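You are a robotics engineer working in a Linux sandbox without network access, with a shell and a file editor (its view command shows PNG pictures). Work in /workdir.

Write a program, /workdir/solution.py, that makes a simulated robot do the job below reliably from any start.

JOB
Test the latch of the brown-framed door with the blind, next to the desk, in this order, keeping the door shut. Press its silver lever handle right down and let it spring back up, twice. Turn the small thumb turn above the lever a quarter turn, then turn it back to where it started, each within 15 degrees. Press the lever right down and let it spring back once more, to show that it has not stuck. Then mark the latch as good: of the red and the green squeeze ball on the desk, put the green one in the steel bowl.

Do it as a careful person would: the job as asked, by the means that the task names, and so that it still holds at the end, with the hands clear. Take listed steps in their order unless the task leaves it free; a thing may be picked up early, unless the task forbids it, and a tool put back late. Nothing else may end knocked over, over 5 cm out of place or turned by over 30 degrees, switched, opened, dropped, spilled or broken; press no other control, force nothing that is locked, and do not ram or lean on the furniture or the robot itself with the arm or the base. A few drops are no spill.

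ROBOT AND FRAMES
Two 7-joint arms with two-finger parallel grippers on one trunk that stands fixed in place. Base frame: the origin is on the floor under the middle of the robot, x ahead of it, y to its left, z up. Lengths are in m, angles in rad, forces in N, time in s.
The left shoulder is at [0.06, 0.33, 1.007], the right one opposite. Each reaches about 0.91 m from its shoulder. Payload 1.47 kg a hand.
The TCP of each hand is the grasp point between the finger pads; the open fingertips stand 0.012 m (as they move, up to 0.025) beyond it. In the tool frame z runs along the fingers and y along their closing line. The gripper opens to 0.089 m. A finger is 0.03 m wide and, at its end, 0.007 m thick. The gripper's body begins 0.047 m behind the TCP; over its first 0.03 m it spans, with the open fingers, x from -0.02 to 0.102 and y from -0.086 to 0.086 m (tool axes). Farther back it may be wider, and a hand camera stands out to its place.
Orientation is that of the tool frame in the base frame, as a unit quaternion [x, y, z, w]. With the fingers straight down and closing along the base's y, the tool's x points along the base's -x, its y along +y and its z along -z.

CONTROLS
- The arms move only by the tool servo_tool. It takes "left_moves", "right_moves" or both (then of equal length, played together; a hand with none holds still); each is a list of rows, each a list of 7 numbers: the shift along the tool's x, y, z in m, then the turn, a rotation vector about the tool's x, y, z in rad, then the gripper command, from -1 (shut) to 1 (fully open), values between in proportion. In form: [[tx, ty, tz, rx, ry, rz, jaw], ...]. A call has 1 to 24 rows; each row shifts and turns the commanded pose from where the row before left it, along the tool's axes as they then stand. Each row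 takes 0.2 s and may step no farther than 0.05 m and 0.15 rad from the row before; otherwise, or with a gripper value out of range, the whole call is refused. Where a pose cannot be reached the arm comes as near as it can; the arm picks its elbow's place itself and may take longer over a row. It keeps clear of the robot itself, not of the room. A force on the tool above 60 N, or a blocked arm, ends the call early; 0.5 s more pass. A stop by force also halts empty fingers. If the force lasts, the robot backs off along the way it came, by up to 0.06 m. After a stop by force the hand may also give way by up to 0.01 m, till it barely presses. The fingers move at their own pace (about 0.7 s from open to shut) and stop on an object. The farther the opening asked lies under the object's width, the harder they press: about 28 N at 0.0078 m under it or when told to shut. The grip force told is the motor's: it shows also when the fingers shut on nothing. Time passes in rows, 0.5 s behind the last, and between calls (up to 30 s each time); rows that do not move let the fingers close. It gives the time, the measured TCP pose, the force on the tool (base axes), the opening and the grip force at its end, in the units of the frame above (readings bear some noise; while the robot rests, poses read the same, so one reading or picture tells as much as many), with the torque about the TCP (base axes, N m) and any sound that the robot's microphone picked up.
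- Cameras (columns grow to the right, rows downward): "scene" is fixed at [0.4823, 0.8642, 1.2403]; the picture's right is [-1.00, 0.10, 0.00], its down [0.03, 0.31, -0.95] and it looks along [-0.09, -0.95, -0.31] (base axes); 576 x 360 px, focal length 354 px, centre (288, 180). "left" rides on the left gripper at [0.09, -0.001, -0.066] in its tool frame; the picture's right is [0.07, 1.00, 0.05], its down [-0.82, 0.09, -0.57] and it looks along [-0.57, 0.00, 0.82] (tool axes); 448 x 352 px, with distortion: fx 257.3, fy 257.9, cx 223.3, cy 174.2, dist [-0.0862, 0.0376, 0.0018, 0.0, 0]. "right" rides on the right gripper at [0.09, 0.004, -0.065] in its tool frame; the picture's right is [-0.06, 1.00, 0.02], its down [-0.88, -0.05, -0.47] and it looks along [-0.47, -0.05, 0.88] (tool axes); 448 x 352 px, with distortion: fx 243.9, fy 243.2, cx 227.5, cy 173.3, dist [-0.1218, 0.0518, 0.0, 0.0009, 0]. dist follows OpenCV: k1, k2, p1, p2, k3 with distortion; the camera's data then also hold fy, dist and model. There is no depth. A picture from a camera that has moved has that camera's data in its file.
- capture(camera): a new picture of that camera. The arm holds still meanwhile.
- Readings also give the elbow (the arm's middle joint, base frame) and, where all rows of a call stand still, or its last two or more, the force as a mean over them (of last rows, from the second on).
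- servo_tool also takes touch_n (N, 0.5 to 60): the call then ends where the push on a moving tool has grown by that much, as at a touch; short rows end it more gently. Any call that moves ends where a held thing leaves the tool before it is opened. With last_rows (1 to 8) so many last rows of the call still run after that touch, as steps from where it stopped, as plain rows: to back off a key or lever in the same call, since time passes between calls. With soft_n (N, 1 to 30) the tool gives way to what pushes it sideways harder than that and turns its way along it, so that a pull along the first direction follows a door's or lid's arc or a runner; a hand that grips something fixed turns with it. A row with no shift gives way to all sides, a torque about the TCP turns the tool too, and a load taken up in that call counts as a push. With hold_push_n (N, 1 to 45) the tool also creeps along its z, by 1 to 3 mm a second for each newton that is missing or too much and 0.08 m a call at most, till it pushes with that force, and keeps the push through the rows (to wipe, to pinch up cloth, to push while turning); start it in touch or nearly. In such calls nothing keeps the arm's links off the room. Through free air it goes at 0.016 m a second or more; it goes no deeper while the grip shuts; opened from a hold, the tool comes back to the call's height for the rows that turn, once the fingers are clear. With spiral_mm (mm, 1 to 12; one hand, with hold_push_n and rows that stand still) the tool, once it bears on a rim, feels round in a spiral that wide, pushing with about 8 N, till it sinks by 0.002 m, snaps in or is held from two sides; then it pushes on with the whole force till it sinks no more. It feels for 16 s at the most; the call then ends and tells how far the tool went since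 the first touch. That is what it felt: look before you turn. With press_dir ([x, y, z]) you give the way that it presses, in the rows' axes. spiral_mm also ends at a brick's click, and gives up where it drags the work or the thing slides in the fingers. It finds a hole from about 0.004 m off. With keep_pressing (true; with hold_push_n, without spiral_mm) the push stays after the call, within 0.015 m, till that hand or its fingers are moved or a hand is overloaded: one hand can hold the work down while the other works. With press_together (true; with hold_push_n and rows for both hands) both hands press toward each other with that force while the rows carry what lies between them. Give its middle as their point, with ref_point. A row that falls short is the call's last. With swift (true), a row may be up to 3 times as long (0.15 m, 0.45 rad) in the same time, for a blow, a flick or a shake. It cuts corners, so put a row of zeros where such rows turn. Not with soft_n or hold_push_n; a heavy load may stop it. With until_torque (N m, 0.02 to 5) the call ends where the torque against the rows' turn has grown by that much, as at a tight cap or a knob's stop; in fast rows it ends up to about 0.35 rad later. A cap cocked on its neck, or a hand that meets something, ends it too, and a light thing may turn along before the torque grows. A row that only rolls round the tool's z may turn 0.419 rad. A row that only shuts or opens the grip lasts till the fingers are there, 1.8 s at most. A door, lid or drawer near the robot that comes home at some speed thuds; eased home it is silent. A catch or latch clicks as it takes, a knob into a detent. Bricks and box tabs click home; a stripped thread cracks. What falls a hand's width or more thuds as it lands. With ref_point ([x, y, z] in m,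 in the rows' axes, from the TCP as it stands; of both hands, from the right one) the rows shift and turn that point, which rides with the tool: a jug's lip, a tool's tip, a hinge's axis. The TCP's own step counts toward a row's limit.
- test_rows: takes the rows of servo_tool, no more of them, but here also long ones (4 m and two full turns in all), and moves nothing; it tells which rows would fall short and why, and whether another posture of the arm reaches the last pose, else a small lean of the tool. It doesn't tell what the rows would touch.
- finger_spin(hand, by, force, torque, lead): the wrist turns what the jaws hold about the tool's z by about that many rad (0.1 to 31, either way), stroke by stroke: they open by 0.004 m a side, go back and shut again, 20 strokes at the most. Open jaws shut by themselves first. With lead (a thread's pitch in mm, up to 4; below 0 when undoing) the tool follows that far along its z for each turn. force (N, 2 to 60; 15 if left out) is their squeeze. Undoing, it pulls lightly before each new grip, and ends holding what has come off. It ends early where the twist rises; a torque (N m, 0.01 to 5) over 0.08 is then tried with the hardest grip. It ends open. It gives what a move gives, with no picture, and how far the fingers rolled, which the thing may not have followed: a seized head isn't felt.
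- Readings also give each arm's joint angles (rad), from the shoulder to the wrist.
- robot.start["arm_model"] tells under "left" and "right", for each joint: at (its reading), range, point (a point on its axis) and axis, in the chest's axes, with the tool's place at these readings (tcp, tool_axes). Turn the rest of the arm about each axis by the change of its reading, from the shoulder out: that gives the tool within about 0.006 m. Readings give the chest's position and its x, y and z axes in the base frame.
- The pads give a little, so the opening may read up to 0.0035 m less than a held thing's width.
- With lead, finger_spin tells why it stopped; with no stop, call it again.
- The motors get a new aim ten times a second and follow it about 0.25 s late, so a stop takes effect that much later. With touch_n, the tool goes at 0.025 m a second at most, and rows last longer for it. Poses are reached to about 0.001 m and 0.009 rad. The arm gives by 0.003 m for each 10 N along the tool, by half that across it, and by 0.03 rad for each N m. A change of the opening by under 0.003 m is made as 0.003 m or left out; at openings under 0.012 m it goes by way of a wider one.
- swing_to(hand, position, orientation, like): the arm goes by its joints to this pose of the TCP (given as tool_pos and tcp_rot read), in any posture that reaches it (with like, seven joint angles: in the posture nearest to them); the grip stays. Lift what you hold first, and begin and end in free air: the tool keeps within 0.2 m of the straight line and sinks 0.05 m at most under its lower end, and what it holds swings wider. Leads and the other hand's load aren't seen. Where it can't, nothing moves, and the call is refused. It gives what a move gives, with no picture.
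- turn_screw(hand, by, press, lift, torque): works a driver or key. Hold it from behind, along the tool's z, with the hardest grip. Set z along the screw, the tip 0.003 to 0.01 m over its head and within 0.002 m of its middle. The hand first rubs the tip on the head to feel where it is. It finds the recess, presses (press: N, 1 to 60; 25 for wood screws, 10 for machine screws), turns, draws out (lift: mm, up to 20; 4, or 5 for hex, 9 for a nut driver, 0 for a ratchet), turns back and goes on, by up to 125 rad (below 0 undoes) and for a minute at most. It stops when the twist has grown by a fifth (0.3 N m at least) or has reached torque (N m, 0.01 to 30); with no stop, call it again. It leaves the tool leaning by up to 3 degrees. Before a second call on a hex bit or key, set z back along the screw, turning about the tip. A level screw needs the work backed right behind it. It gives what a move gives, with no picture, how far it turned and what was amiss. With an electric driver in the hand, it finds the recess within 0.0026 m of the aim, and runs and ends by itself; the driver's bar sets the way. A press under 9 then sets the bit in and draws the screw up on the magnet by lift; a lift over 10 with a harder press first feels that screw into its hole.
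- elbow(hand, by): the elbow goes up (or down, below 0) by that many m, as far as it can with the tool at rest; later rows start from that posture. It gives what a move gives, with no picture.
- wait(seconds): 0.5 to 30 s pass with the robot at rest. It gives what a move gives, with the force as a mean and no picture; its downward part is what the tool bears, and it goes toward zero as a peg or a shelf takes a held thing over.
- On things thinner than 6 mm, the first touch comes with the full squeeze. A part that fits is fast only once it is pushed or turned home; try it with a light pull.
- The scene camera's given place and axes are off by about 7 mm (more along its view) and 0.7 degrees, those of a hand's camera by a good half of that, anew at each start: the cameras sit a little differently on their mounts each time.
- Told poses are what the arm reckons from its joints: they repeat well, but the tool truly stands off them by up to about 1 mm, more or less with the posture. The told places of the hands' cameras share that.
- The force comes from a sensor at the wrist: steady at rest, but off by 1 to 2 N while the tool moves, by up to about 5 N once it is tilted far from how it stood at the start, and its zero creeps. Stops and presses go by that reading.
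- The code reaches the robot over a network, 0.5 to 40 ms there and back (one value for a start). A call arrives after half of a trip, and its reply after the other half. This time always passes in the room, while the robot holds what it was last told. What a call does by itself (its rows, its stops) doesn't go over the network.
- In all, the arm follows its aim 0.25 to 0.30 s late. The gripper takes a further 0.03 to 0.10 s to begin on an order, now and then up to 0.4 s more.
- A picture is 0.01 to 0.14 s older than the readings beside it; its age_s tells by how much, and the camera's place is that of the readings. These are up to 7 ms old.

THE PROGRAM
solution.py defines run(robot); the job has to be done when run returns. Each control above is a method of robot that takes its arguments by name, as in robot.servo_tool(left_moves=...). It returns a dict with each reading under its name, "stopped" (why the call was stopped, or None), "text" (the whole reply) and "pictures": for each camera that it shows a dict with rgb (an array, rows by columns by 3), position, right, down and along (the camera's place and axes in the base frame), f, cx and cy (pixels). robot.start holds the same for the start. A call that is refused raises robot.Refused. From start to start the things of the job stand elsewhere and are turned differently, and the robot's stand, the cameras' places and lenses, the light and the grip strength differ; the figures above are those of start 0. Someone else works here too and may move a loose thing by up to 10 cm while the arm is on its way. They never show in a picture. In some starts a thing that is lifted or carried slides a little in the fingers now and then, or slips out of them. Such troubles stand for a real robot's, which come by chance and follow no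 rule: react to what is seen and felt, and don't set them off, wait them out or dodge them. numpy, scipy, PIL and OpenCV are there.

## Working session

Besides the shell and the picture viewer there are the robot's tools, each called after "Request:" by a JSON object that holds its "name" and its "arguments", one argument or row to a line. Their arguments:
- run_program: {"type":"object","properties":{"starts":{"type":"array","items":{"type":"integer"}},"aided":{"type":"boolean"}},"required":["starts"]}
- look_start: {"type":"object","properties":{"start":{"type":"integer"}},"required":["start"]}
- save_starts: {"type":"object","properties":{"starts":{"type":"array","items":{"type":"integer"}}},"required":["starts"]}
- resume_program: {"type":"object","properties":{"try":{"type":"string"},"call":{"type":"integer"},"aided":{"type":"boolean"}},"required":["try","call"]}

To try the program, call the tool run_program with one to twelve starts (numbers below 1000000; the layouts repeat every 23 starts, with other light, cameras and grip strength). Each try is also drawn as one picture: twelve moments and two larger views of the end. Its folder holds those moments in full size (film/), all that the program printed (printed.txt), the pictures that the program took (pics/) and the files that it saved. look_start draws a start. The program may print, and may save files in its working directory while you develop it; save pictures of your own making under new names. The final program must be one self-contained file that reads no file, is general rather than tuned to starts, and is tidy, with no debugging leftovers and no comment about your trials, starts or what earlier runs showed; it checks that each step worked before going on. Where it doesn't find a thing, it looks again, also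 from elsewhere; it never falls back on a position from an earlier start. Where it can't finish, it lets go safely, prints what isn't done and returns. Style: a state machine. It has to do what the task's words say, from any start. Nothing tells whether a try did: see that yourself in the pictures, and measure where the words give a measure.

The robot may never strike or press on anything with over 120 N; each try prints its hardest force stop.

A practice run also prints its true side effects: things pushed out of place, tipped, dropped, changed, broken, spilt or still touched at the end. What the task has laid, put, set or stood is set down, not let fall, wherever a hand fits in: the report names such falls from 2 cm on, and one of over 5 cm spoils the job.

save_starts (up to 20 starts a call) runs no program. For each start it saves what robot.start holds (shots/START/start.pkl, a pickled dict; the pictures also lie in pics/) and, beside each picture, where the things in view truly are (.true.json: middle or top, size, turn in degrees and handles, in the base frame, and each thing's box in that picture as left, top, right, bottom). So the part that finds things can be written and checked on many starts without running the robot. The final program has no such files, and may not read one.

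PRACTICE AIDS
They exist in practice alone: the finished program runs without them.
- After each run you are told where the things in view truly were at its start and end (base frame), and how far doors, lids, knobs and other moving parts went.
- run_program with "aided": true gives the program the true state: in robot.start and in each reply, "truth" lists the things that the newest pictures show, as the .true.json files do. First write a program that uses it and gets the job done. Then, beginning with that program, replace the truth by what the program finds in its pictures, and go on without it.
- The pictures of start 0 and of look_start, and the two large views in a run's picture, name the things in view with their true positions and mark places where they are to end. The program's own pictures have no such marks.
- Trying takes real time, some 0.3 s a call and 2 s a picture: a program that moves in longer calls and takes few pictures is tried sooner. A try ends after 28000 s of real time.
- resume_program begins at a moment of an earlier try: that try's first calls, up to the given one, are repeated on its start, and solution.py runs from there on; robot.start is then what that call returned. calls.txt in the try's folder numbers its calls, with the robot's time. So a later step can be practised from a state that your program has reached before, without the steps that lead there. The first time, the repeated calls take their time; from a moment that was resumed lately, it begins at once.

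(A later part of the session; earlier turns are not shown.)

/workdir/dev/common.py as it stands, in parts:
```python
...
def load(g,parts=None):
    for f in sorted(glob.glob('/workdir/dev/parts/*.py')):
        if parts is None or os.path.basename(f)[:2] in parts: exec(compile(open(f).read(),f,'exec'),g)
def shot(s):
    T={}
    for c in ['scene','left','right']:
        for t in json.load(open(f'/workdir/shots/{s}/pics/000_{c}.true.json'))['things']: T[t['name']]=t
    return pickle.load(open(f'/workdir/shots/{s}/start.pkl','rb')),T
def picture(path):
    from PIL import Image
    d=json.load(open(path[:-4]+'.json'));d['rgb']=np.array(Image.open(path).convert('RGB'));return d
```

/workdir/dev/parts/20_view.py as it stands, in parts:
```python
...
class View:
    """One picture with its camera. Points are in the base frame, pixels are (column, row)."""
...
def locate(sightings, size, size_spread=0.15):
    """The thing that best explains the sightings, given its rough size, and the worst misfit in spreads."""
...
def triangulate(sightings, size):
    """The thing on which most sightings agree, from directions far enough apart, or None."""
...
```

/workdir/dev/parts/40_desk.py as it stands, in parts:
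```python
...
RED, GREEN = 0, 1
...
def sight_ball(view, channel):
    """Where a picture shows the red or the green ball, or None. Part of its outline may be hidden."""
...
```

```bash
cd /workdir; ls runs; ls dev; cat dev/common.py; cat dev/t5.py; cat dev/fake.py
```

```text
002_start8
003_start8
004_start17
005_start17
006_start17
007_start0
008_start1
008_start2
008_start3
008_start4
008_start5
008_start6
008_start7
008_start8
009_start10
009_start11
009_start12
009_start13
009_start14
009_start15
009_start16
009_start17
009_start18
009_start19
009_start9
010_start14
011_start14
build.sh
common.py
exp1.py
exp2.py
exp3.py
exp4.py
exp_base.py
f1.txt
f2.txt
fake.py
k0.py
k1.py
m.png
m2.png
m3.png
m_left.png
m_right.png
m_scene.png
mont.py
parts
summ.py
t1.py
t2.py
t3.py
t4.py
t5.py
t6.py
t7.py
t8.py
t9.py
import pickle,json,glob,numpy as np,time,sys,os
np.set_printoptions(precision=3,suppress=True,linewidth=170)
def load(g,parts=None):
    for f in sorted(glob.glob('/workdir/dev/parts/*.py')):
        if parts is None or os.path.basename(f)[:2] in parts: exec(compile(open(f).read(),f,'exec'),g)
def shot(s):
    T={}
    for c in ['scene','left','right']:
        for t in json.load(open(f'/workdir/shots/{s}/pics/000_{c}.true.json'))['things']: T[t['name']]=t
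    return pickle.load(open(f'/workdir/shots/{s}/start.pkl','rb')),T
def picture(path):
    from PIL import Image
    d=json.load(open(path[:-4]+'.json'));d['rgb']=np.array(Image.open(path).convert('RGB'));return d
from common import *
import re
load(globals())
def closeups(d):
    txt=open(d+'/printed.txt').read()
    m=re.search(r'rough Thing\(centre=array\(\[(.*?)\]\), size=np.float64\((.*?)\)\) (\S+)',txt)
    c=np.array(eval(m[1]));yaw=np.radians(float(m[3]))
    n=txt[:m.start()].count('reach ')
    fs=[f for f in sorted(glob.glob(d+'/pics/*.png')) if '000_' not in f][n:n+4]
    return c,yaw,[View(picture(f)) for f in fs],fs
def truth(s):
    st,T=shot(s);L=T['courtyard door lever'];n=unit(L['axis']);P=np.array(L['pivot']);U=np.array(T['courtyard door thumb turn']['pivot']);return U,P,n,np.cross(n,UP)
if __name__=='__main__':
  for d in sorted(glob.glob('/workdir/runs/00[789]_start*'),key=lambda d:int(d.split('start')[1])):
    s=int(d.split('start')[1])
    if len(sys.argv)>1 and str(s) not in sys.argv[1:]: continue
    c,yaw,views,fs=closeups(d);U,P,n,u=truth(s)
    t=re.search(r'touch (\S+)',open(d+'/printed.txt').read())
    sg=[sight_latch(v) for v in views];found=triangulate(sg,ROSE_SPACING)
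    print(s,np.array([v.score for v in views]).round(2),end=' ')
    if not found: print('nofound');continue
    e=found.centre-U;print('tri',(np.array([e@u,e@n,e[2]])*1e3).round(0),end=' ')
    fit=fit_latch(views,Latch(found.centre,yaw,found.size,found.size));x,a,b,_=fit_latch.info;e=x[:3]-U
    print('fit',(np.array([e@u,e@n,e[2]])*1e3).round(1),'touch',t and round(e@n*1e3+float(t[1])*1e3-4,1),'yaw %.1f'%np.degrees(x[3]-np.arctan2(n[1],n[0])),'sp %.1f'%((x[4]-(U-P)[2])*1e3),x[5:7],a,b,(x[7:]*1e3).round(1),bool(fit))
# kinematic stand-in for the robot, to exercise the planning offline
from common import *
load(globals())
class Fake:
    class Refused(Exception): pass
    def __init__(s,st):
        s.start=st;s.arms={h:Arm(h,st) for h in HANDS};s.q={h:np.array(st[h+'_joint angles']) for h in HANDS};s.n=0;s.trav=0
    def rd(s):
        r={'stopped':None,'t':s.n,'text':''}
        for h in HANDS:
            p,R=s.arms[h].tool(s.q[h][None]);r[h+'_tool_pos']=p[0];r[h+'_tcp_rot']=Rotation.from_matrix(R[0]).as_quat();r[h+'_joint angles']=s.q[h]
        return r
    def swing_to(s,hand,position,orientation,like): s.trav+=np.linalg.norm(s.q[hand]-like);s.q[hand]=np.array(like);s.n+=1;return s.rd()
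    def servo_tool(s,**k):
        for h in HANDS:
            if h+'_moves' in k:
                p,R=(a[0] for a in s.arms[h].tool(s.q[h][None]))
                for r in k[h+'_moves']:
                    p=p+R@r[:3];R=R@Rotation.from_rotvec(r[3:6]).as_matrix();s.q[h]=s.arms[h].solve(p,R,s.q[h][None])[0][0]
        return s.rd()
def trial(s,jit=None):
    st,T=shot(s)
    L=T['courtyard door lever'];n=unit(L['axis']);P=np.array(L['pivot']);U=np.array(T['courtyard door thumb turn']['pivot']);u=np.cross(n,UP)
    B=T['steel finger bath bowl'];G=T['green squeeze ball'];g=np.array(G['centre']);k=(np.array(L['handles'][0])-P)@u/.066
    d=np.zeros(3) if jit is None else jit
    r=Fake(st);j=Job(r);out=[];t0=time.time()
    def mark(tag): out.append(f'{tag}:{r.n}');r.n=0
    for eye,yaw in LOOKOUTS[:2]:
        eye=np.array(eye);j.body.look=lambda h:1
        if not j.look_from('left',eye,(eye+.6*heading(yaw))*[1,1,0]+1.05*UP): out.append('NOLOOK')
    mark('look')
    la=j.latch=Latch(U+.02*n+d,np.arctan2(n[1],n[0]),(U-P)[2],.074*k);j.desk=B['foot_top_z'][0]+d[2]
    tasks=latch_view_ways(la),lever_ways(la),thumb_ways(la,0,QUARTER)
    m={h:[round(float(j.merit(h,w)),2) for w in tasks] for h in HANDS};h=j.hand=max(m,key=lambda h:min(m[h]));out.append(f'{h} {m[h]}')
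    try:
        p=j.reach(h,tasks[0]);j.body.move(h,p);mark('view')
        for i in (1,1,2,1):
            p=j.reach(h,tasks[i]);j.body.move(h,p+p[::-1]);mark('?LT'[i])
        j.leave_door();mark('leave')
        j.ball=Thing(g+d,G['top_z']-g[2]);j.bowl=Thing(np.array([*B['centre'][:2],B['foot_top_z'][1]])+d,B['size'][0]/2);j.red_ball=Thing(g+d-.155*u,.03)
        tg=(j.ball.centre+j.bowl.centre)/2;away=unit((tg-j.body.arms['left'].points[0])*[1,1,0])
        for b,l,up in DESK_LOOKOUTS[:2]:
            if not j.look_from('left',tg-b*away+l*np.cross(UP,away)+up*UP,tg): out.append('NOLOOK')
        mark('desk')
        ways={h:j.picking_ways(h) for h in HANDS};left=j.merit('left',ways['left'])
        h='left' if left>1.3 or left>j.merit('right',ways['right'])-.15 else 'right'
        p=j.reach(h,ways[h]);j.body.move(h,p);mark(f'{left:.2f} {h} tilt {np.arccos(-p[1][1][2,2]):.2f} {np.arccos(-p[4][1][2,2]):.2f} xz {p[4][1][2,0]:.2f}')
    except Trouble as e: out.append('TROUBLE '+str(e))
    return f'{s} '+' '.join(out)+f' {time.time()-t0:.0f}s'
if __name__=='__main__':
    import io,contextlib
    for s in map(int,sys.argv[1:]):
        with contextlib.redirect_stdout(io.StringIO()): o=trial(s)
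        print(o,flush=True)
```

```bash
cd /workdir; d=$(ls -d runs/*_start19 | tail -1); echo $d; ls $d $d/film; tail -40 $d/printed.txt; cat shots/19/pics/*scene.true.json 2>/dev/null | head -120
```

```text
runs/009_start19
runs/009_start19:
calls.txt
film
film.png
pics
printed.txt
solution.py

runs/009_start19/film:
00_0s.png
01_23s.png
02_40s.png
03_62s.png
04_88s.png
05_106s.png
06_126s.png
07_166s.png
08_194s.png
09_235s.png
10_265s.png
11_308s.png
reach left 1.88 [-2.62 -1.07  1.41  1.18  1.19  1.87  2.11] [ 0.05 -0.02 -1.  ] [-0.96  0.28 -0.05]
reach left 1.83 [-1.53 -0.89  1.65  2.36  0.34  0.07  0.78] [ 0.67  0.52 -0.53] [0.42 0.33 0.85]
reach left 1.9 [-1.77 -0.38  1.52  2.03  0.77  0.52 -0.53] [ 0.63  0.09 -0.77] [0.77 0.11 0.63]
reach left 1.9 [-0.98 -0.97  0.69  2.57  1.29  0.62 -0.91] [ 0.84  0.12 -0.53] [0.53 0.08 0.85]
reach left 1.87 [-1.18  0.37  0.47  1.41  0.81  1.41 -1.67] [ 0.58 -0.58 -0.57] [ 0.4  -0.4   0.82]
off left [-1.539 -0.881  1.112  1.44   0.482  1.271  0.456] [-1.704 -1.104  0.938  1.414  0.819  1.421  0.287]
off left [-1.723 -1.176  1.353  1.449  0.41   1.248  0.988] [-1.842 -1.472  1.064  1.418  0.819  1.421  0.776]
reach left 1.81 [-1.84 -1.47  1.06  1.42  0.82  1.42  0.78] [ 0.39  0.72 -0.57] [0.27 0.5  0.82]
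FIND_THINGS: the green ball and the bowl were not both found
-- FIND_THINGS 222.7 left
reach left 1.89 [-2.62 -1.08  1.4   1.18  1.2   1.88  2.11] [ 0.05 -0.02 -1.  ] [-0.96  0.28 -0.05]
reach left 1.83 [-1.53 -0.89  1.65  2.36  0.37  0.07  0.76] [ 0.67  0.52 -0.53] [0.42 0.33 0.85]
reach left 1.9 [-1.78 -0.42  1.52  2.03  0.83  0.55 -0.57] [ 0.63  0.09 -0.77] [0.77 0.11 0.63]
reach left 1.91 [-0.98 -0.98  0.69  2.57  1.3   0.63 -0.91] [ 0.84  0.12 -0.53] [0.53 0.08 0.85]
reach left 1.87 [-1.18  0.37  0.47  1.41  0.81  1.41 -1.67] [ 0.58 -0.58 -0.57] [ 0.4  -0.4   0.82]
off left [-1.539 -0.887  1.11   1.445  0.489  1.265  0.454] [-1.704 -1.104  0.939  1.416  0.82   1.419  0.286]
off left [-1.717 -1.176  1.353  1.459  0.407  1.237  0.983] [-1.842 -1.472  1.064  1.418  0.82   1.421  0.776]
reach left 1.81 [-1.84 -1.47  1.06  1.42  0.82  1.42  0.78] [ 0.39  0.72 -0.57] [0.27 0.5  0.82]
FIND_THINGS: the green ball and the bowl were not both found
-- FIND_THINGS 250.8 left
reach left 1.89 [-2.62 -1.07  1.41  1.18  1.19  1.87  2.11] [ 0.05 -0.02 -1.  ] [-0.96  0.28 -0.05]
reach left 1.83 [-1.53 -0.89  1.65  2.36  0.35  0.07  0.77] [ 0.67  0.52 -0.53] [0.42 0.33 0.85]
reach left 1.9 [-1.78 -0.42  1.51  2.02  0.84  0.55 -0.57] [ 0.63  0.09 -0.77] [0.77 0.11 0.63]
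reach left 1.91 [-0.96 -0.96  0.67  2.57  1.28  0.6  -0.9 ] [ 0.84  0.12 -0.53] [0.53 0.08 0.85]
reach left 1.87 [-1.17  0.37  0.45  1.41  0.82  1.41 -1.67] [ 0.58 -0.58 -0.57] [ 0.4  -0.4   0.82]
off left [-1.531 -0.881  1.105  1.443  0.485  1.265  0.452] [-1.704 -1.108  0.929  1.413  0.828  1.426  0.283]
off left [-1.723 -1.178  1.353  1.45   0.407  1.244  0.986] [-1.845 -1.478  1.057  1.417  0.828  1.426  0.772]
reach left 1.81 [-1.85 -1.48  1.06  1.42  0.83  1.43  0.77] [ 0.39  0.72 -0.57] [0.27 0.5  0.82]
FIND_THINGS: the green ball and the bowl were not both found
-- FIND_THINGS 279.1 left
reach left 1.89 [-2.62 -1.07  1.41  1.18  1.2   1.87  2.11] [ 0.05 -0.02 -1.  ] [-0.96  0.28 -0.05]
reach left 1.83 [-1.53 -0.89  1.65  2.36  0.35  0.07  0.77] [ 0.67  0.52 -0.53] [0.42 0.33 0.85]
reach left 1.9 [-1.78 -0.43  1.51  2.02  0.85  0.56 -0.58] [ 0.63  0.09 -0.77] [0.77 0.11 0.63]
reach left 1.91 [-0.99 -0.98  0.69  2.57  1.3   0.63 -0.91] [ 0.84  0.12 -0.53] [0.53 0.08 0.85]
reach left 1.87 [-1.18  0.37  0.48  1.41  0.81  1.41 -1.66] [ 0.58 -0.58 -0.57] [ 0.4  -0.4   0.82]
off left [-1.543 -0.883  1.11   1.447  0.489  1.271  0.447] [-1.7   -1.096  0.95   1.418  0.808  1.413  0.291]
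off left [-1.716 -1.171  1.358  1.459  0.396  1.236  0.993] [-1.835 -1.462  1.076  1.421  0.805  1.412  0.782]
reach left 1.81 [-1.84 -1.46  1.08  1.42  0.8   1.41  0.78] [ 0.39  0.72 -0.57] [0.27 0.5  0.82]
FIND_THINGS: the green ball and the bowl were not both found
Not done: putting the green ball in the bowl.
{"time_s": 0.0, "things": [{"name": "courtyard door lever", "centre": [0.63, -0.21, 1.029], "handles": [[0.607, -0.226, 1.029]], "moves": "turns", "axis": [0.78, -0.62, 0.0], "pivot": [0.67, -0.196, 1.029], "now": -0.0, "shut_open": [0.0, 40.0], "box": [253, 125, 282, 138]}, {"name": "courtyard door thumb turn", "centre": [0.711, -0.196, 1.095], "handles": [[0.672, -0.197, 1.095]], "moves": "turns", "axis": [0.78, -0.62, 0.0], "pivot": [0.67, -0.196, 1.095], "now": -0.0, "shut_open": [0.0, 90.0], "box": [253, 111, 259, 121]}, {"name": "green squeeze ball", "centre": [0.586, 0.432, 0.782], "corners": [[0.608, 0.411, 0.782], [0.607, 0.454, 0.782], [0.564, 0.452, 0.782], [0.566, 0.41, 0.782]], "top_z": 0.812, "box": [318, 318, 345, 348]}, {"name": "steel finger bath bowl", "centre": [0.809, 0.305, 0.78], "size": [0.114, 0.112, 0.053], "yaw": 35.0, "tilt": 0, "foot_top_z": [0.753, 0.806], "box": [205, 279, 253, 325]}, {"name": "courtyard door", "centre": [0.509, -0.456, 1.12], "handles": [[0.609, -0.227, 1.029]], "moves": "turns", "axis": [0.0, 0.0, 1.0], "pivot": [0.281, -0.729, -0.009], "now": 0.0, "shut_open": [0.0, 80.0], "box": [237, 0, 327, 284]}, {"name": "door blind wand", "centre": [0.354, -0.575, 1.705], "handles": [[0.354, -0.575, 1.344]], "moves": "turns", "axis": [0.0, 0.0, 1.0], "pivot": [0.354, -0.575, 2.116], "now": 0.0, "shut_open": [0.0, 180.0], "box": [318, 0, 322, 40]}]}
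```

```bash
cd /workdir; d=runs/009_start19; grep -n -A32 'FIND_THINGS' $d/printed.txt | head -50 | cut -c1-220; sed -n 120,150p $d/calls.txt | cut -c1-200
```

```text
57:-- FIND_THINGS 106.0 left
58-reach left 1.81 [ 0.43 -0.73 -0.8   2.68  0.74  0.25 -1.45] [ 0.82 -0.28 -0.5 ] [ 0.47 -0.17  0.87]
59-reach left 1.87 [ 0.59  0.19  0.04  2.15  1.77 -0.94 -0.98] [ 0.71  0.46 -0.53] [0.45 0.29 0.85]
60-Green ball at [0.586 0.435 0.776], bowl's rim at [0.811 0.304 0.803].
61-0.029974458718978785 0.05774954204902829 Thing(centre=array([0.68384365, 0.55453608, 0.7839042 ]), size=np.float64(0.02977262262059504))
62--- PICK_BALL 118.8 left
63-reach left 1.38 [-1.26  0.72  1.34  1.81 -0.75  1.24 -2.65] [ 0.  0. -1.] [-0.98 -0.2   0.  ]
64-ball Thing(centre=array([0.5867779 , 0.43343177, 0.77557504]), size=np.float64(0.029974458718978785)) [0.58223684 0.43267147 0.78566554]
65-ball Thing(centre=array([0.59002144, 0.43539796, 0.77557504]), size=np.float64(0.029974458718978785)) [0.58321168 0.43415103 0.78501698]
66-grip 0.0474 4.1 [-0.1 -0.2  0.6]
67--- CARRY_BALL 141.5 left
68-bowl 0.5615784760155094 [0.81120212 0.30829174 0.80328092] [0.80544973 0.30841434 0.8067689 ]
69--- SET_BALL_DOWN 145.6 left
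70-lowered 0.004011994971205857 stopped in row 20 (left hand): the force on the tool changed by as much as was asked; the commanded pose now lies on the row's line, as far along as the tool got [-0.3 -1.   2.1]
71--- CHECK_BALL 159.4 left
72-CHECK_BALL: the ball and the bowl are not both in view
73:-- FIND_THINGS 165.6 left
74-reach left 1.84 [-1.75  0.73  1.8   2.43  0.07  0.07 -0.92] [ 0.69 -0.52 -0.5 ] [ 0.4  -0.31  0.87]
75-reach left 1.86 [-1.17 -0.92  1.59  2.26  0.52  0.19  0.58] [ 0.81  0.24 -0.53] [0.51 0.15 0.85]
76-reach left 1.92 [-1.49 -0.4   1.56  1.89  0.71  0.64 -0.47] [ 0.62 -0.14 -0.77] [ 0.75 -0.18  0.63]
77-reach left 1.91 [-0.75 -0.97  0.7   2.43  1.26  0.75 -0.87] [ 0.82 -0.19 -0.53] [ 0.52 -0.12  0.85]
78-reach left 1.87 [-0.65  0.43  0.31  1.2   0.84  1.5  -1.57] [ 0.33 -0.75 -0.57] [ 0.23 -0.52  0.82]
79-off left [-1.456 -1.021  1.466  1.251  0.241  1.307  1.044] [-1.604 -1.403  0.999  1.209  0.852  1.516  0.765]
80-reach left 1.81 [-1.6  -1.4   1.    1.21  0.85  1.52  0.77] [ 0.63  0.53 -0.57] [0.44 0.37 0.82]
81:FIND_THINGS: the green ball and the bowl were not both found
82:-- FIND_THINGS 194.0 left
83-reach left 1.88 [-2.62 -1.07  1.41  1.18  1.19  1.87  2.11] [ 0.05 -0.02 -1.  ] [-0.96  0.28 -0.05]
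84-reach left 1.83 [-1.53 -0.89  1.65  2.36  0.34  0.07  0.78] [ 0.67  0.52 -0.53] [0.42 0.33 0.85]
85-reach left 1.9 [-1.77 -0.38  1.52  2.03  0.77  0.52 -0.53] [ 0.63  0.09 -0.77] [0.77 0.11 0.63]
86-reach left 1.9 [-0.98 -0.97  0.69  2.57  1.29  0.62 -0.91] [ 0.84  0.12 -0.53] [0.53 0.08 0.85]
87-reach left 1.87 [-1.18  0.37  0.47  1.41  0.81  1.41 -1.67] [ 0.58 -0.58 -0.57] [ 0.4  -0.4   0.82]
88-off left [-1.539 -0.881  1.112  1.44   0.482  1.271  0.456] [-1.704 -1.104  0.938  1.414  0.819  1.421  0.287]
89-off left [-1.723 -1.176  1.353  1.449  0.41   1.248  0.988] [-1.842 -1.472  1.064  1.418  0.819  1.421  0.776]
90-reach left 1.81 [-1.84 -1.47  1.06  1.42  0.82  1.42  0.78] [ 0.39  0.72 -0.57] [0.27 0.5  0.82]
91:FIND_THINGS: the green ball and the bowl were not both found
92:-- FIND_THINGS 222.7 left
93-reach left 1.89 [-2.62 -1.08  1.4   1.18  1.2   1.88  2.11] [ 0.05 -0.02 -1.  ] [-0.96  0.28 -0.05]
94-reach left 1.83 [-1.53 -0.89  1.65  2.36  0.37  0.07  0.76] [ 0.67  0.52 -0.53] [0.42 0.33 0.85]
95-reach left 1.9 [-1.78 -0.42  1.52  2.03  0.83  0.55 -0.57] [ 0.63  0.09 -0.77] [0.77 0.11 0.63]
96-reach left 1.91 [-0.98 -0.98  0.69  2.57  1.3   0.63 -0.91] [ 0.84  0.12 -0.53] [0.53 0.08 0.85]
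97-reach left 1.87 [-1.18  0.37  0.47  1.41  0.81  1.41 -1.67] [ 0.58 -0.58 -0.57] [ 0.4  -0.4   0.82]
98-off left [-1.539 -0.887  1.11   1.445  0.489  1.265  0.454] [-1.704 -1.104  0.939  1.416  0.82   1.419  0.286]
99-off left [-1.717 -1.176  1.353  1.459  0.407  1.237  0.983] [-1.842 -1.472  1.064  1.418  0.82   1.421  0.776]
100-reach left 1.81 [-1.84 -1.47  1.06  1.42  0.82  1.42  0.78] [ 0.39  0.72 -0.57] [0.27 0.5  0.82]
101:FIND_THINGS: the green ball and the bowl were not both found
102:-- FIND_THINGS 250.8 left
103-reach left 1.89 [-2.62 -1.07  1.41  1.18  1.19  1.87  2.11] [ 0.05 -0.02 -1.  ] [-0.96  0.28 -0.05]
104-reach left 1.83 [-1.53 -0.89  1.65  2.36  0.35  0.07  0.77] [ 0.67  0.52 -0.53] [0.42 0.33 0.85]
105-reach left 1.9 [-1.78 -0.42  1.51  2.02  0.84  0.55 -0.57] [ 0.63  0.09 -0.77] [0.77 0.11 0.63]
106-reach left 1.91 [-0.96 -0.96  0.67  2.57  1.28  0.6  -0.9 ] [ 0.84  0.12 -0.53] [0.53 0.08 0.85]
120 172.8 s swing_to
121 174.0 s swing_to
122 175.2 s swing_to
123 176.4 s swing_to
124 176.4 s capture
125 178.2 s swing_to
126 179.5 s swing_to
127 179.5 s capture
128 181.3 s swing_to
129 182.7 s swing_to
130 182.7 s capture
131 184.4 s swing_to
132 185.7 s swing_to
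133 186.9 s swing_to
134 186.9 s capture
135 188.7 s swing_to
136 190.0 s swing_to
137 191.2 s swing_to
138 192.5 s swing_to
139 194.0 s swing_to
140 194.0 s capture
141 194.4 s capture
142 196.2 s swing_to
143 197.3 s swing_to
144 198.5 s swing_to
145 198.5 s capture
146 200.3 s swing_to
147 201.5 s swing_to
148 202.7 s swing_to
149 204.0 s swing_to
150 204.0 s capture
```

```bash
cd /workdir/dev; cat > t10.py <<'E'
from common import *
for s in range(20):
    st,T=shot(s);B=T['steel finger bath bowl'];G=T['green squeeze ball'];R=T.get('red squeeze ball')
    print(s,'bowl',B['centre'],B['size'],'ball',G['centre'],round(G['top_z']-G['centre'][2],3),'reach %.2f %.2f'%(np.hypot(B['centre'][0]-.06,B['centre'][1]-.33),np.hypot(G['centre'][0]-.06,G['centre'][1]-.33)),R and R['centre'], [k for k in T if 'door' not in k and 'ball' not in k and 'bowl' not in k])
E
python3 t10.py; ls /workdir/shots
```

```text
0 bowl [0.607, 0.221, 0.774] [0.115, 0.112, 0.053] ball [0.402, 0.205, 0.775] 0.029 reach 0.56 0.36 None []
1 bowl [0.644, 0.087, 0.702] [0.119, 0.116, 0.043] ball [0.387, 0.227, 0.708] 0.029 reach 0.63 0.34 None []
2 bowl [0.808, -0.06, 0.846] [0.126, 0.123, 0.053] ball [0.431, 0.098, 0.851] 0.031 reach 0.84 0.44 None []
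3 bowl [0.448, 0.251, 0.711] [0.113, 0.111, 0.046] ball [0.345, 0.305, 0.716] 0.029 reach 0.40 0.29 None []
4 bowl [0.687, 0.014, 0.869] [0.124, 0.12, 0.057] ball [0.381, 0.251, 0.872] 0.033 reach 0.70 0.33 [0.514, 0.356, 0.872] []
5 bowl [0.56, 0.014, 0.886] [0.136, 0.133, 0.057] ball [0.359, 0.271, 0.889] 0.032 reach 0.59 0.30 [0.483, 0.384, 0.889] []
6 bowl [0.532, 0.208, 0.854] [0.128, 0.125, 0.054] ball [0.348, 0.232, 0.858] 0.031 reach 0.49 0.30 [0.465, 0.348, 0.858] []
7 bowl [0.734, -0.065, 0.835] [0.126, 0.123, 0.05] ball [0.523, -0.012, 0.841] 0.031 reach 0.78 0.58 None []
8 bowl [0.699, -0.107, 0.853] [0.124, 0.121, 0.057] ball [0.487, 0.011, 0.856] 0.031 reach 0.77 0.53 None []
9 bowl [0.678, 0.008, 0.894] [0.143, 0.139, 0.059] ball [0.435, 0.238, 0.896] 0.033 reach 0.70 0.39 [0.55, 0.366, 0.896] []
10 bowl [0.667, 0.42, 0.73] [0.118, 0.115, 0.044] ball [0.454, 0.388, 0.737] 0.029 reach 0.61 0.40 None []
11 bowl [0.605, -0.026, 0.777] [0.121, 0.118, 0.047] ball [0.41, 0.071, 0.782] 0.028 reach 0.65 0.44 None []
12 bowl [0.665, 0.182, 0.906] [0.14, 0.136, 0.059] ball [0.398, 0.23, 0.909] 0.032 reach 0.62 0.35 [0.517, 0.354, 0.909] []
13 bowl [0.466, 0.107, 0.909] [0.14, 0.136, 0.063] ball [0.359, 0.227, 0.909] 0.033 reach 0.46 0.32 [0.483, 0.345, 0.909] []
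14 bowl [0.73, 0.41, 0.867] [0.136, 0.133, 0.053] ball [0.361, 0.353, 0.872] 0.032 reach 0.67 0.30 None []
15 bowl [0.544, 0.504, 0.882] [0.139, 0.136, 0.055] ball [0.337, 0.337, 0.886] 0.032 reach 0.51 0.28 [0.345, 0.506, 0.886] []
16 bowl [0.5, 0.17, 0.768] [0.121, 0.118, 0.052] ball [0.336, 0.212, 0.771] 0.028 reach 0.47 0.30 None []
17 bowl [0.707, 0.335, 0.844] [0.139, 0.135, 0.051] ball [0.347, 0.298, 0.849] 0.032 reach 0.65 0.29 None []
18 bowl [0.51, 0.176, 0.897] [0.139, 0.136, 0.059] ball [0.368, 0.234, 0.9] 0.032 reach 0.48 0.32 [0.495, 0.349, 0.9] []
19 bowl [0.809, 0.305, 0.78] [0.114, 0.112, 0.053] ball [0.586, 0.432, 0.782] 0.03 reach 0.75 0.54 None []
0
1
10
11
12
13
14
15
16
17
18
19
2
3
4
5
6
7
8
9
```

```bash
cd /workdir/dev; export OMP_NUM_THREADS=1 OPENBLAS_NUM_THREADS=1; ls ../runs/009_start18/pics | grep png | tr '\n' ' '; cat > t11.py <<'E'
from common import *
load(globals())
out={}
for d in sorted(glob.glob('/workdir/runs/00[789]_start*'),key=lambda d:int(d.split('start')[1])):
    s=int(d.split('start')[1]);st,T=shot(s);G=T['green squeeze ball'];g=np.array(G['centre']);c=np.array(G['corners']);r=np.linalg.norm(c-c.mean(0),axis=1).mean()
    fs=sorted(glob.glob(d+'/pics/*.png'));i=[k for k,f in enumerate(fs) if 'scene' in f and '000_' not in f]
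    if not i: continue
    fs=fs[i[0]:]
    vs=[View(picture(f)) for f in fs[:9]];sg=[sight_ball(v,GREEN) for v in vs]
    k=[j for j,v in enumerate(vs) if np.linalg.norm(v.position-g)<.26][0]
    far,near=sg[:k],sg[k:k+2]
    out[s]=(g,r,G['top_z']-g[2],far,near,fs[:k+4])
    f=triangulate(far,.03);a,_=locate([x for x in far+near if x],.03)
    print(s,'r %.1f %.1f'%(r*1e3,(G['top_z']-g[2])*1e3),'far',((f.centre-g)*1e3).round(0),round(f.size*1e3,1),'all',((a.centre-g)*1e3).round(0),round(a.size*1e3,1),'near',[((x.origin+x.direction*x.ratio*f.size-g)*1e3).round(0) for x in near],'size by ratio',[x and round(np.linalg.norm(x.origin-g)/x.ratio*1e3,1).item() for x in far+near])
E
python3 t11.py
```

```text
000_left.png 000_right.png 000_scene.png 005_left.png 008_left.png 024_left.png 026_left.png 029_left.png 031_left.png 050_left.png 070_left.png 087_left.png 105_left.png 108_scene.png 114_left.png 121_left.png 126_left.png 129_left.png 135_left.png 142_left.png 0 r 29.0 29.0 far [-2. -3. -7.] 28.7 all [-2.  2.  1.] 28.9 near [array([-4.,  6.,  7.]), array([-3.,  5.,  7.])] size by ratio [26.9, 28.5, 29.1, 30.0, 30.4]
1 r 29.0 29.0 far [ 1.  1. -2.] 28.1 all [ 0. -1.  1.] 28.0 near [array([-0., -2.,  2.]), array([ 0., -3.,  1.])] size by ratio [27.4, 28.1, 28.1, 28.2, 28.1]
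2 r 32.0 31.0 far [ 3. -0.  6.] 31.1 all [1. 1. 4.] 31.1 near [array([-0.,  2.,  5.]), array([0., 3., 2.])] size by ratio [30.7, 31.5, 32.6, 31.7, 31.1]
3 r 29.4 29.0 far [-7.  3. 11.] 27.8 all [-6.  4.  7.] 27.8 near [array([-5.,  4.,  6.]), array([-5.,  4.,  4.])] size by ratio [28.1, 28.4, 28.4, 28.8, 28.8]
4 r 32.6 33.0 far [ 4.  1. -4.] 32.3 all [ 0. -2. -3.] 33.2 near [array([-6., -2.,  6.]), array([-5., -2.,  5.])] size by ratio [31.9, 32.7, None, 33.4, 33.6]
5 r 32.8 32.0 far [7. 1. 7.] 30.9 all [ 7.  0. -1.] 31.1 near [array([7., 1., 1.]), array([ 7.,  0., -2.])] size by ratio [31.7, 31.0, None, 30.7, 30.0]
6 r 31.9 31.0 far [-3.  1.  5.] 30.8 all [-3.  1.  8.] 30.8 near [array([-3.,  2., 10.]), array([-2.,  2.,  8.])] size by ratio [29.4, 31.8, 31.9, 31.9, 32.3, 32.4]
7 r 32.0 31.0 far [-3. -2.  6.] 30.1 all [-3.  0.  6.] 29.8 near [array([-1.,  2.,  3.]), array([-1.,  2., -0.])] size by ratio [29.9, 30.7, 30.8, 30.6, 30.0]
8 r 32.2 31.0 far [-4. -0. -6.] 31.5 all [-1.  3.  4.] 31.0 near [array([2., 4., 4.]), array([2., 3., 3.])] size by ratio [30.5, 31.6, 31.7, 32.1, 32.1]
9 r 33.2 33.0 far [ 4.  0. -4.] 31.7 all [ 2. -2. -4.] 32.1 near [array([-2., -2.,  2.]), array([-1., -2., -1.])] size by ratio [31.6, 32.2, 30.9, 32.1, 31.6]
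10 r 29.9 29.0 far [-4. -5.  3.] 28.5 all [-6. -0. 10.] 28.1 near [array([-6.,  3.,  8.]), array([-5.,  3.,  7.])] size by ratio [27.7, 28.9, 29.2, 29.7, 29.8]
11 r 29.0 28.0 far [-3.  0. -4.] 27.8 all [-0. -1.  2.] 27.3 near [array([ 2., -4., -0.]), array([ 2., -4., -2.])] size by ratio [27.8, 27.2, 27.4, 27.5, 27.1]
12 r 33.5 32.0 far [-2.  3.  1.] 32.2 all [-0.  5.  6.] 32.0 near [array([-0.,  5.,  9.]), array([0., 5., 7.])] size by ratio [31.3, 32.8, 33.1, 33.5, 33.6]
13 r 33.2 33.0 far [-3. -3.  7.] 31.1 all [ 1. -2.  6.] 31.1 near [array([ 3., -1.,  9.]), array([ 4., -1.,  5.])] size by ratio [31.2, 31.8, 31.7, 32.1, 31.6]
14 r 32.7 32.0 far [ 3.  3. -1.] 31.7 all [3. 3. 2.] 31.6 near [array([3., 4., 4.]), array([4., 4., 2.])] size by ratio [31.4, 31.9, 31.9, 32.1, 31.7]
15 r 33.0 32.0 far [ 0.  0. -3.] 32.0 all [ 0.  2. -3.] 32.2 near [array([-1.,  5.,  2.]), array([-0.,  4., -0.])] size by ratio [31.4, 31.9, 32.4, 32.5, 32.4]
17 r 32.1 32.0 far [-2. -2.  4.] 30.8 all [-3. -2.  2.] 31.0 near [array([-5., -1.,  6.]), array([-4., -1.,  4.])] size by ratio [30.4, 31.4, 31.5, 31.8, 31.8]
18 r 33.5 32.0 far [-2. -4.  6.] 31.5 all [-0. -1.  2.] 31.9 near [array([-1.,  3.,  8.]), array([-1.,  2.,  4.])] size by ratio [31.0, 32.3, 32.3, 32.7, 32.3]
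19 r 30.1 30.0 far [-0.  3. -6.] 30.0 all [-1.  2. -1.] 30.1 near [array([-4.,  1.,  4.]), array([-3.,  2.,  3.])] size by ratio [29.1, 29.8, 29.9, 30.7, 30.7]
```

```bash
cd /workdir; sed -n 1,75p runs/008_start1/printed.txt | cut -c1-200; cat dev/t7.py
```

```text
-- FIND_DOOR 0.0 left
reach left 1.82 [-0.45  0.86  2.55  1.31 -1.14  1.99 -2.63] [ 0.32 -0.43 -0.85] [-0.53  0.66 -0.53]
reach left 1.77 [-0.53  1.6   2.61  2.16 -1.18  1.84 -2.72] [ 0.13 -0.57 -0.82] [-0.19  0.79 -0.58]
rough Thing(centre=array([ 0.42847425, -0.40871338,  0.98238385]), size=np.float64(0.06431755940438046)) -44.0
-- MEASURE_LATCH 11.2 left
{'left': np.float64(1.2176831460352124), 'right': np.float64(1.046898577336371)}
reach left 1.68 [ 0.2   1.42  1.47  2.02  0.13 -1.08 -1.45] [ 0.44 -0.89 -0.1 ] [ 0.04 -0.09  1.  ]
Thumb turn at [ 0.425  -0.3924  0.9878], standing at 0 degrees; the door faces -43.8 degrees.
-- PRESS_LEVER 38.3 left
reach left 1.51 [-1.36 -1.01  2.55  1.59  0.56 -0.8   0.13] [ 0.55 -0.83  0.  ] [0. 0. 1.]
    [ 77.8  -6.1 -12.4] 14.9 12.1 -3.7 11.3 0
    [ 76.6  -6.2 -19. ] 19.8 15.1 -5.9 13.9 0
    [ 74.7  -6.3 -25.7] 24.8 18.0 -7.6 16.2 0
    [ 73.3  -6.2 -31.9] 29.3 21.1 -9.5 18.8 0
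    [ 70.8  -5.9 -37.6] 33.7 23.3 -10.2 21.4 0
    [ 69.4  -5.8 -40.5] 36.0 24.6 -10.1 22.8 0
    [ 68.9  -5.6 -42.2] 37.2 26.5 -9.9 25.5 0
    [ 67.2  -5.7 -45.3] 39.7 27.9 -10.3 26.8 0
    [ 66.5  -5.4 -48.6] 41.8 28.9 -10.4 28.2 1
    [ 65.5  -5.6 -50.4] 43.2 31.7 -11.0 30.9 0
    [ 65.4  -5.6 -50.4] 43.2 34.5 -9.0 35.7 0
    [ 73.8  -6.  -35.5] 31.3 16.5 -1.5 57.7 0
PRESS_LEVER: the lever's stop was not felt (17 N at 31 degrees)
-- MEASURE_LATCH 68.2 left
{'left': np.float64(1.7136679617802901), 'right': np.float64(0.9776155864813929)}
reach left 1.8 [-1.66 -0.66  2.64  2.11 -0.07 -1.05  0.33] [ 0.44 -0.89 -0.1 ] [ 0.04 -0.09  1.  ]
Thumb turn at [ 0.4255 -0.3923  0.9874], standing at 0 degrees; the door faces -44.3 degrees.
-- PRESS_LEVER 83.6 left
reach left 1.71 [-1.38 -1.    2.57  1.6   0.54 -0.82  0.12] [ 0.55 -0.84  0.  ] [0. 0. 1.]
    [ 76.8  -6.  -11.6] 14.5 12.4 -4.1 12.0 0
    [ 75.8  -5.8 -19. ] 19.9 15.3 -5.2 14.2 0
    [ 74.3  -6.  -25.2] 24.6 18.2 -6.6 17.1 0
    [ 72.3  -5.6 -31.9] 29.6 21.0 -8.1 19.5 0
    [ 70.   -5.3 -38.1] 34.3 23.5 -8.5 22.0 0
    [ 69.5  -5.2 -40.5] 35.9 25.4 -8.7 24.1 0
    [ 68.2  -5.3 -42.5] 37.6 27.0 -8.7 26.5 0
    [ 66.6  -5.4 -45.5] 40.0 28.7 -10.0 28.0 0
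    [ 65.9  -5.  -49.2] 42.3 29.2 -8.7 29.1 1
    [ 65.7  -5.1 -49.6] 42.6 33.4 -9.6 33.5 0
First press of the lever: stop felt at 43 degrees and 33 N, seen back at -4 degrees.
-- PRESS_LEVER 104.1 left
reach left 1.76 [-1.38 -1.    2.57  1.6   0.54 -0.82  0.12] [ 0.55 -0.84  0.  ] [0. 0. 1.]
    [ 77.5  -5.3 -11.4] 14.2 11.4 -1.1 12.2 0
    [ 76.3  -4.8 -19.2] 19.9 14.7 -2.3 14.3 0
    [ 74.4  -4.3 -25.4] 24.7 16.9 -1.8 17.6 0
    [ 71.8  -4.2 -32.3] 30.0 20.0 -3.3 20.2 0
    [ 70.3  -4.3 -35.6] 32.7 21.9 -5.5 21.6 0
    [ 69.3  -4.5 -38.4] 34.8 24.7 -7.6 23.4 0
    [ 68.5  -4.5 -40.3] 36.2 26.7 -8.0 25.9 0
    [ 67.   -4.5 -43.3] 38.6 28.1 -7.6 27.4 0
    [ 66.4  -4.1 -46.9] 40.9 28.5 -7.9 28.5 1
    [ 65.4  -4.4 -49.1] 42.5 31.4 -8.1 31.0 0
    [ 65.4  -4.6 -49.1] 42.5 35.2 -7.7 35.8 0
    [ 74.1  -5.  -33.1] 29.7 16.5 -1.1 59.0 0
PRESS_LEVER: the lever's stop was not felt (17 N at 30 degrees)
-- MEASURE_LATCH 120.5 left
{'left': np.float64(1.7266569075378), 'right': np.float64(0.7091716621323677)}
reach left 1.82 [-1.65 -0.67  2.63  2.1  -0.09 -1.06  0.35] [ 0.43 -0.9  -0.1 ] [ 0.04 -0.09  1.  ]
Thumb turn at [ 0.4257 -0.3929  0.9875], standing at 0 degrees; the door faces -44.1 degrees.
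-- PRESS_LEVER 135.7 left
reach left 1.69 [-1.37 -1.01  2.55  1.6   0.55 -0.81  0.13] [ 0.55 -0.84  0.  ] [0. 0. 1.]
    [ 77.   -6.  -12.4] 15.1 13.2 -4.4 11.3 0
    [ 76.1  -5.9 -17.7] 19.0 15.1 -4.9 14.4 0
    [ 74.5  -5.9 -25.1] 24.5 19.2 -8.4 16.3 0
    [ 72.9  -5.8 -30.4] 28.5 20.5 -8.3 19.2 0
    [ 71.   -5.3 -36.9] 33.2 23.1 -8.0 21.7 0
    [ 69.5  -5.5 -39.3] 35.3 24.8 -8.8 23.6 0
    [ 69.   -5.1 -41.7] 36.9 27.0 -9.6 25.7 0
    [ 67.7  -5.3 -45.1] 39.4 27.6 -8.1 26.8 0
    [ 67.1  -5.  -48.3] 41.3 28.5 -8.9 28.3 1
    [ 65.8  -5.1 -49.8] 42.7 30.3 -7.3 31.4 0
    [ 65.8  -5.1 -49.8] 42.7 34.7 -9.1 36.3 0
Second press of the lever: stop felt at 43 degrees and 35 N, seen back at -3 degrees.
-- TURN_THUMB 155.8 left
reach left 1.73 [ 0.98  0.97  0.59  1.64  0.52 -1.28 -0.72] [ 0.72 -0.7   0.  ] [0. 0. 1.]
from t5 import *
for d in sorted(glob.glob('/workdir/runs/00[789]_start*'),key=lambda d:int(d.split('start')[1])):
    s=int(d.split('start')[1]);c,yaw,views,fs=closeups(d);U,P,n,u=truth(s);sp=(U-P)[2];C=U+.018*n;o=[]
    for v in (views[0],views[2]):
        a=np.arange(12)*np.pi/6;ring=C+.24*sp*(np.outer(np.cos(a),u)+np.outer(np.sin(a),UP))
        st=np.array([C+sp*(x*u+z*UP) for x in (-.3,.3) for z in (-2.2,-1.8,.6,.8)])
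        for p in (ring,ring-sp*UP,st): o.append([int(np.nanmedian(v.sample(p,v.rgb[...,k]))) for k in range(3)])
    print(s,o,np.median(views[0].rgb[...,0]/(views[0].grey+1)).round(2))
```

```bash
cd /workdir; for d in runs/00[789]_start*; do echo "== $d"; awk '/-- PRESS_LEVER/{n++} n==1' $d/printed.txt | grep -v '^--\|^off\|^refused' | awk '{a[NR]=$0} END{print a[1]; for(i=NR-3;i<=NR;i++) print a[i]}' | cut -c1-150; done
```

```text
== runs/007_start0
reach left 1.44 [ 1.12  0.56  0.22  1.48 -2.53  0.58  2.49] [ 0.55 -0.83  0.  ] [0. 0. 1.]
    [ 64.7  -4.6 -50.2] 43.4 17.4 -4.7 20.7 1
    [ 63.9  -4.7 -51.4] 44.4 21.4 -5.1 24.2 0
    [ 63.8  -4.8 -51.5] 44.5 24.4 -4.6 29.0 0
First press of the lever: stop felt at 44 degrees and 24 N, seen back at -3 degrees.
== runs/008_start1
reach left 1.51 [-1.36 -1.01  2.55  1.59  0.56 -0.8   0.13] [ 0.55 -0.83  0.  ] [0. 0. 1.]
PRESS_LEVER: the lever's stop was not felt (17 N at 31 degrees)
{'left': np.float64(1.7136679617802901), 'right': np.float64(0.9776155864813929)}
reach left 1.8 [-1.66 -0.66  2.64  2.11 -0.07 -1.05  0.33] [ 0.44 -0.89 -0.1 ] [ 0.04 -0.09  1.  ]
Thumb turn at [ 0.4255 -0.3923  0.9874], standing at 0 degrees; the door faces -44.3 degrees.
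== runs/008_start2
reach right 1.44 [ 1.61  1.38 -2.29  2.77  2.14  0.22 -1.3 ] [ 0.5  -0.87  0.  ] [0. 0. 1.]
    [ 72.5  -6.  -54.5] 42.6 15.3 -3.8 6.0 0
    [ 72.5  -6.  -54.9] 42.8 17.9 -3.4 7.5 0
    [ 72.4  -6.1 -55. ] 42.8 22.4 -2.4 9.4 0
First press of the lever: stop felt at 43 degrees and 22 N, seen back at -2 degrees.
== runs/008_start3
reach left 1.73 [ 1.64  0.8  -0.34  1.81  0.61 -0.97 -0.09] [ 0.63 -0.78  0.  ] [0. 0. 1.]
    [ 65.7  -4.3 -48.1] 41.9 6.5 -2.6 3.1 0
    [ 65.6  -4.4 -48.1] 42.0 8.0 -1.3 5.4 0
    [ 65.6  -4.4 -48.1] 42.0 12.3 -4.1 8.8 0
First press of the lever: stop felt at 42 degrees and 12 N, seen back at -7 degrees.
== runs/008_start4
reach left 1.49 [ 0.74  0.67  1.05  1.37 -2.33  0.67  1.81] [ 0.44 -0.9   0.  ] [0. 0. 1.]
    [ 74.5  -5.  -55.9] 42.5 6.6 -1.6 5.1 0
    [ 74.5  -5.  -55.9] 42.5 10.1 -0.9 8.8 0
    [ 74.5  -5.1 -56. ] 42.6 14.3 1.7 13.0 0
First press of the lever: stop felt at 43 degrees and 14 N, seen back at -7 degrees.
== runs/008_start5
reach left 1.83 [ 0.73  0.63  0.99  1.34 -2.26  0.66  1.79] [ 0.49 -0.87  0.  ] [0. 0. 1.]
    [ 75.5  -4.8 -50.8] 39.6 4.6 -1.3 2.8 1
    [ 74.7  -4.8 -52.2] 40.7 6.0 -0.9 4.1 0
    [ 74.7  -5.  -52.2] 40.7 10.2 1.0 7.4 0
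First press of the lever: stop felt at 41 degrees and 10 N, seen back at -3 degrees.
== runs/008_start6
reach left 1.5 [ 0.99  0.63  0.62  1.25 -2.21  0.61  1.92] [ 0.53 -0.84  0.  ] [0. 0. 1.]
    [ 70.6  -5.4 -53.7] 42.9 11.9 -4.1 14.2 1
    [ 70.5  -5.5 -53.8] 43.1 15.6 -2.0 18.9 0
    [ 70.4  -5.6 -53.9] 43.1 21.1 2.4 23.7 0
First press of the lever: stop felt at 43 degrees and 21 N, seen back at -1 degrees.
== runs/008_start7
reach right 1.78 [-2.13  0.56  1.72  2.39  0.31 -0.9  -0.77] [ 0.78 -0.63  0.  ] [0. 0. 1.]
    [ 72.5  -5.1 -48.5] 39.6 15.6 -5.8 9.1 1
    [ 71.6  -4.9 -50.4] 40.9 15.7 -5.3 9.7 0
    [ 71.6  -4.9 -50.5] 41.0 21.6 -7.7 12.5 0
First press of the lever: stop felt at 41 degrees and 22 N, seen back at -3 degrees.
== runs/008_start8
reach right 1.82 [-2.25 -0.76  0.89  2.61 -0.71 -1.09  1.1 ] [ 0.72 -0.69  0.  ] [0. 0. 1.]
    [ 73.7  -4.1 -51. ] 40.4 3.4 -0.3 0.9 0
    [ 73.6  -4.1 -51.2] 40.5 5.3 -0.4 2.5 0
    [ 73.1  -4.3 -51.6] 40.9 8.5 -0.8 4.4 0
First press of the lever: stop felt at 41 degrees and 8 N, seen back at -2 degrees.
== runs/009_start10
reach left 1.85 [ 1.06  0.68  0.26  1.87  0.61 -1.15 -0.47] [ 0.76 -0.65  0.  ] [0. 0. 1.]
    [ 68.3  -4.9 -49.5] 41.5 25.9 -8.6 22.1 1
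    [ 67.9  -4.7 -50.2] 42.1 29.2 -9.2 25.5 0
    [ 67.9  -4.7 -50.3] 42.2 33.4 -8.5 29.6 0
First press of the lever: stop felt at 42 degrees and 33 N, seen back at -2 degrees.
== runs/009_start11
reach right 0.98 [ 1.71  1.44 -1.75  2.78  2.33 -0.1  -0.98] [ 0.4  -0.91  0.  ] [0. 0. 1.]
    [ 65.8  -6.3 -49.4] 42.4 14.4 -3.2 8.2 1
    [ 65.3  -6.7 -50.6] 43.3 16.9 -3.6 9.8 0
    [ 65.3  -6.8 -50.7] 43.3 21.5 -1.5 12.5 0
First press of the lever: stop felt at 43 degrees and 22 N, seen back at -7 degrees.
== runs/009_start12
reach right 1.51 [-0.42 -1.04  0.27  2.39  2.36 -0.64 -2.14] [ 0.71 -0.69 -0.15] [ 0.11 -0.1   0.99]
    [ 75.7  -4.5 -51.2] 39.8 7.9 -1.2 4.0 1
    [ 74.9  -4.5 -52.7] 40.9 9.4 -0.8 4.7 0
    [ 74.8  -4.6 -52.8] 40.9 14.5 -1.3 6.9 0
First press of the lever: stop felt at 41 degrees and 15 N, seen back at 3 degrees.
== runs/009_start13
reach left 1.44 [ 0.91  1.04  1.34  0.88 -2.4   0.76  1.32] [ 0.51 -0.86  0.  ] [0. 0. 1.]
    [ 76.3  -5.4 -50.8] 39.4 7.0 -1.7 5.0 0
    [ 75.2  -5.3 -53.6] 41.2 6.7 -1.5 5.4 1
    [ 74.6  -5.6 -54. ] 41.6 11.1 -0.7 8.8 0
First press of the lever: stop felt at 42 degrees and 11 N, seen back at -2 degrees.
== runs/009_start14
reach right 1.93 [-1.86 -0.89  1.43  1.97 -0.47 -0.61  1.32] [ 1.   -0.09  0.  ] [0. 0. 1.]
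    [ 73.9  -5.7 -52.2] 40.9 16.0 -4.8 13.5 1
    [ 72.9  -5.5 -54.2] 42.2 18.1 -5.9 15.4 0
    [ 72.8  -5.6 -54.3] 42.3 22.6 -6.1 19.6 0
First press of the lever: stop felt at 42 degrees and 23 N, seen back at -2 degrees.
== runs/009_start15
reach right 1.96 [-1.95 -0.73  1.57  1.88 -0.46 -0.58  1.15] [ 1.   -0.05  0.  ] [0. 0. 1.]
    [ 77.4  -6.  -48.4] 37.8 18.7 -4.2 16.8 0
    [ 76.   -5.8 -51.9] 40.1 19.4 -4.0 17.3 1
    [ 76.2  -5.6 -52.8] 40.4 23.4 -3.1 20.9 0
First press of the lever: stop felt at 40 degrees and 23 N, seen back at -8 degrees.
== runs/009_start16





== runs/009_start17
reach right 1.93 [ 1.21  0.7  -1.51  2.1  -0.25 -0.73  0.89] [ 1.   -0.07  0.  ] [0. 0. 1.]
    [ 74.7  -5.4 -51.4] 40.2 30.7 -9.1 25.2 0
    [ 73.6  -5.7 -53.5] 41.6 31.7 -7.1 27.0 1
    [ 73.1  -5.6 -54.7] 42.4 35.8 -9.4 29.9 0
First press of the lever: stop felt at 42 degrees and 36 N, seen back at -2 degrees.
== runs/009_start18
reach left 1.76 [ 0.81  1.    1.37  1.05 -2.43  0.79  1.4 ] [ 0.49 -0.87  0.  ] [0. 0. 1.]
    [ 74.4  -5.3 -54.5] 41.9 7.7 -1.0 6.1 0
    [ 74.3  -5.4 -54.5] 41.9 11.1 -0.4 9.9 0
    [ 74.2  -5.8 -54.5] 42.0 16.4 2.4 14.3 0
First press of the lever: stop felt at 42 degrees and 16 N, seen back at -4 degrees.
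== runs/009_start19
reach left 1.86 [ 0.19  1.33  1.59  1.62  0.24 -1.14 -1.58] [ 0.78 -0.63  0.  ] [0. 0. 1.]
    [ 67.9  -4.5 -49. ] 41.5 6.0 -1.6 4.2 1
    [ 67.8  -4.3 -49.6] 41.8 9.1 0.1 7.0 0
    [ 67.8  -4.3 -49.7] 41.9 13.3 -2.6 10.7 0
First press of the lever: stop felt at 42 degrees and 13 N, seen back at 0 degrees.
== runs/009_start9
reach right 1.85 [-0.19 -0.62  0.42  2.53  1.62 -1.06 -1.15] [ 0.57 -0.82  0.  ] [0. 0. 1.]
    [ 74.1  -6.4 -56.9] 43.1 22.5 -6.2 11.2 0
    [ 73.7  -6.5 -57.4] 43.5 26.5 -7.0 13.1 0
    [ 73.4  -6.4 -57.6] 43.8 32.4 -8.8 15.1 0
First press of the lever: stop felt at 44 degrees and 32 N, seen back at -4 degrees.
```

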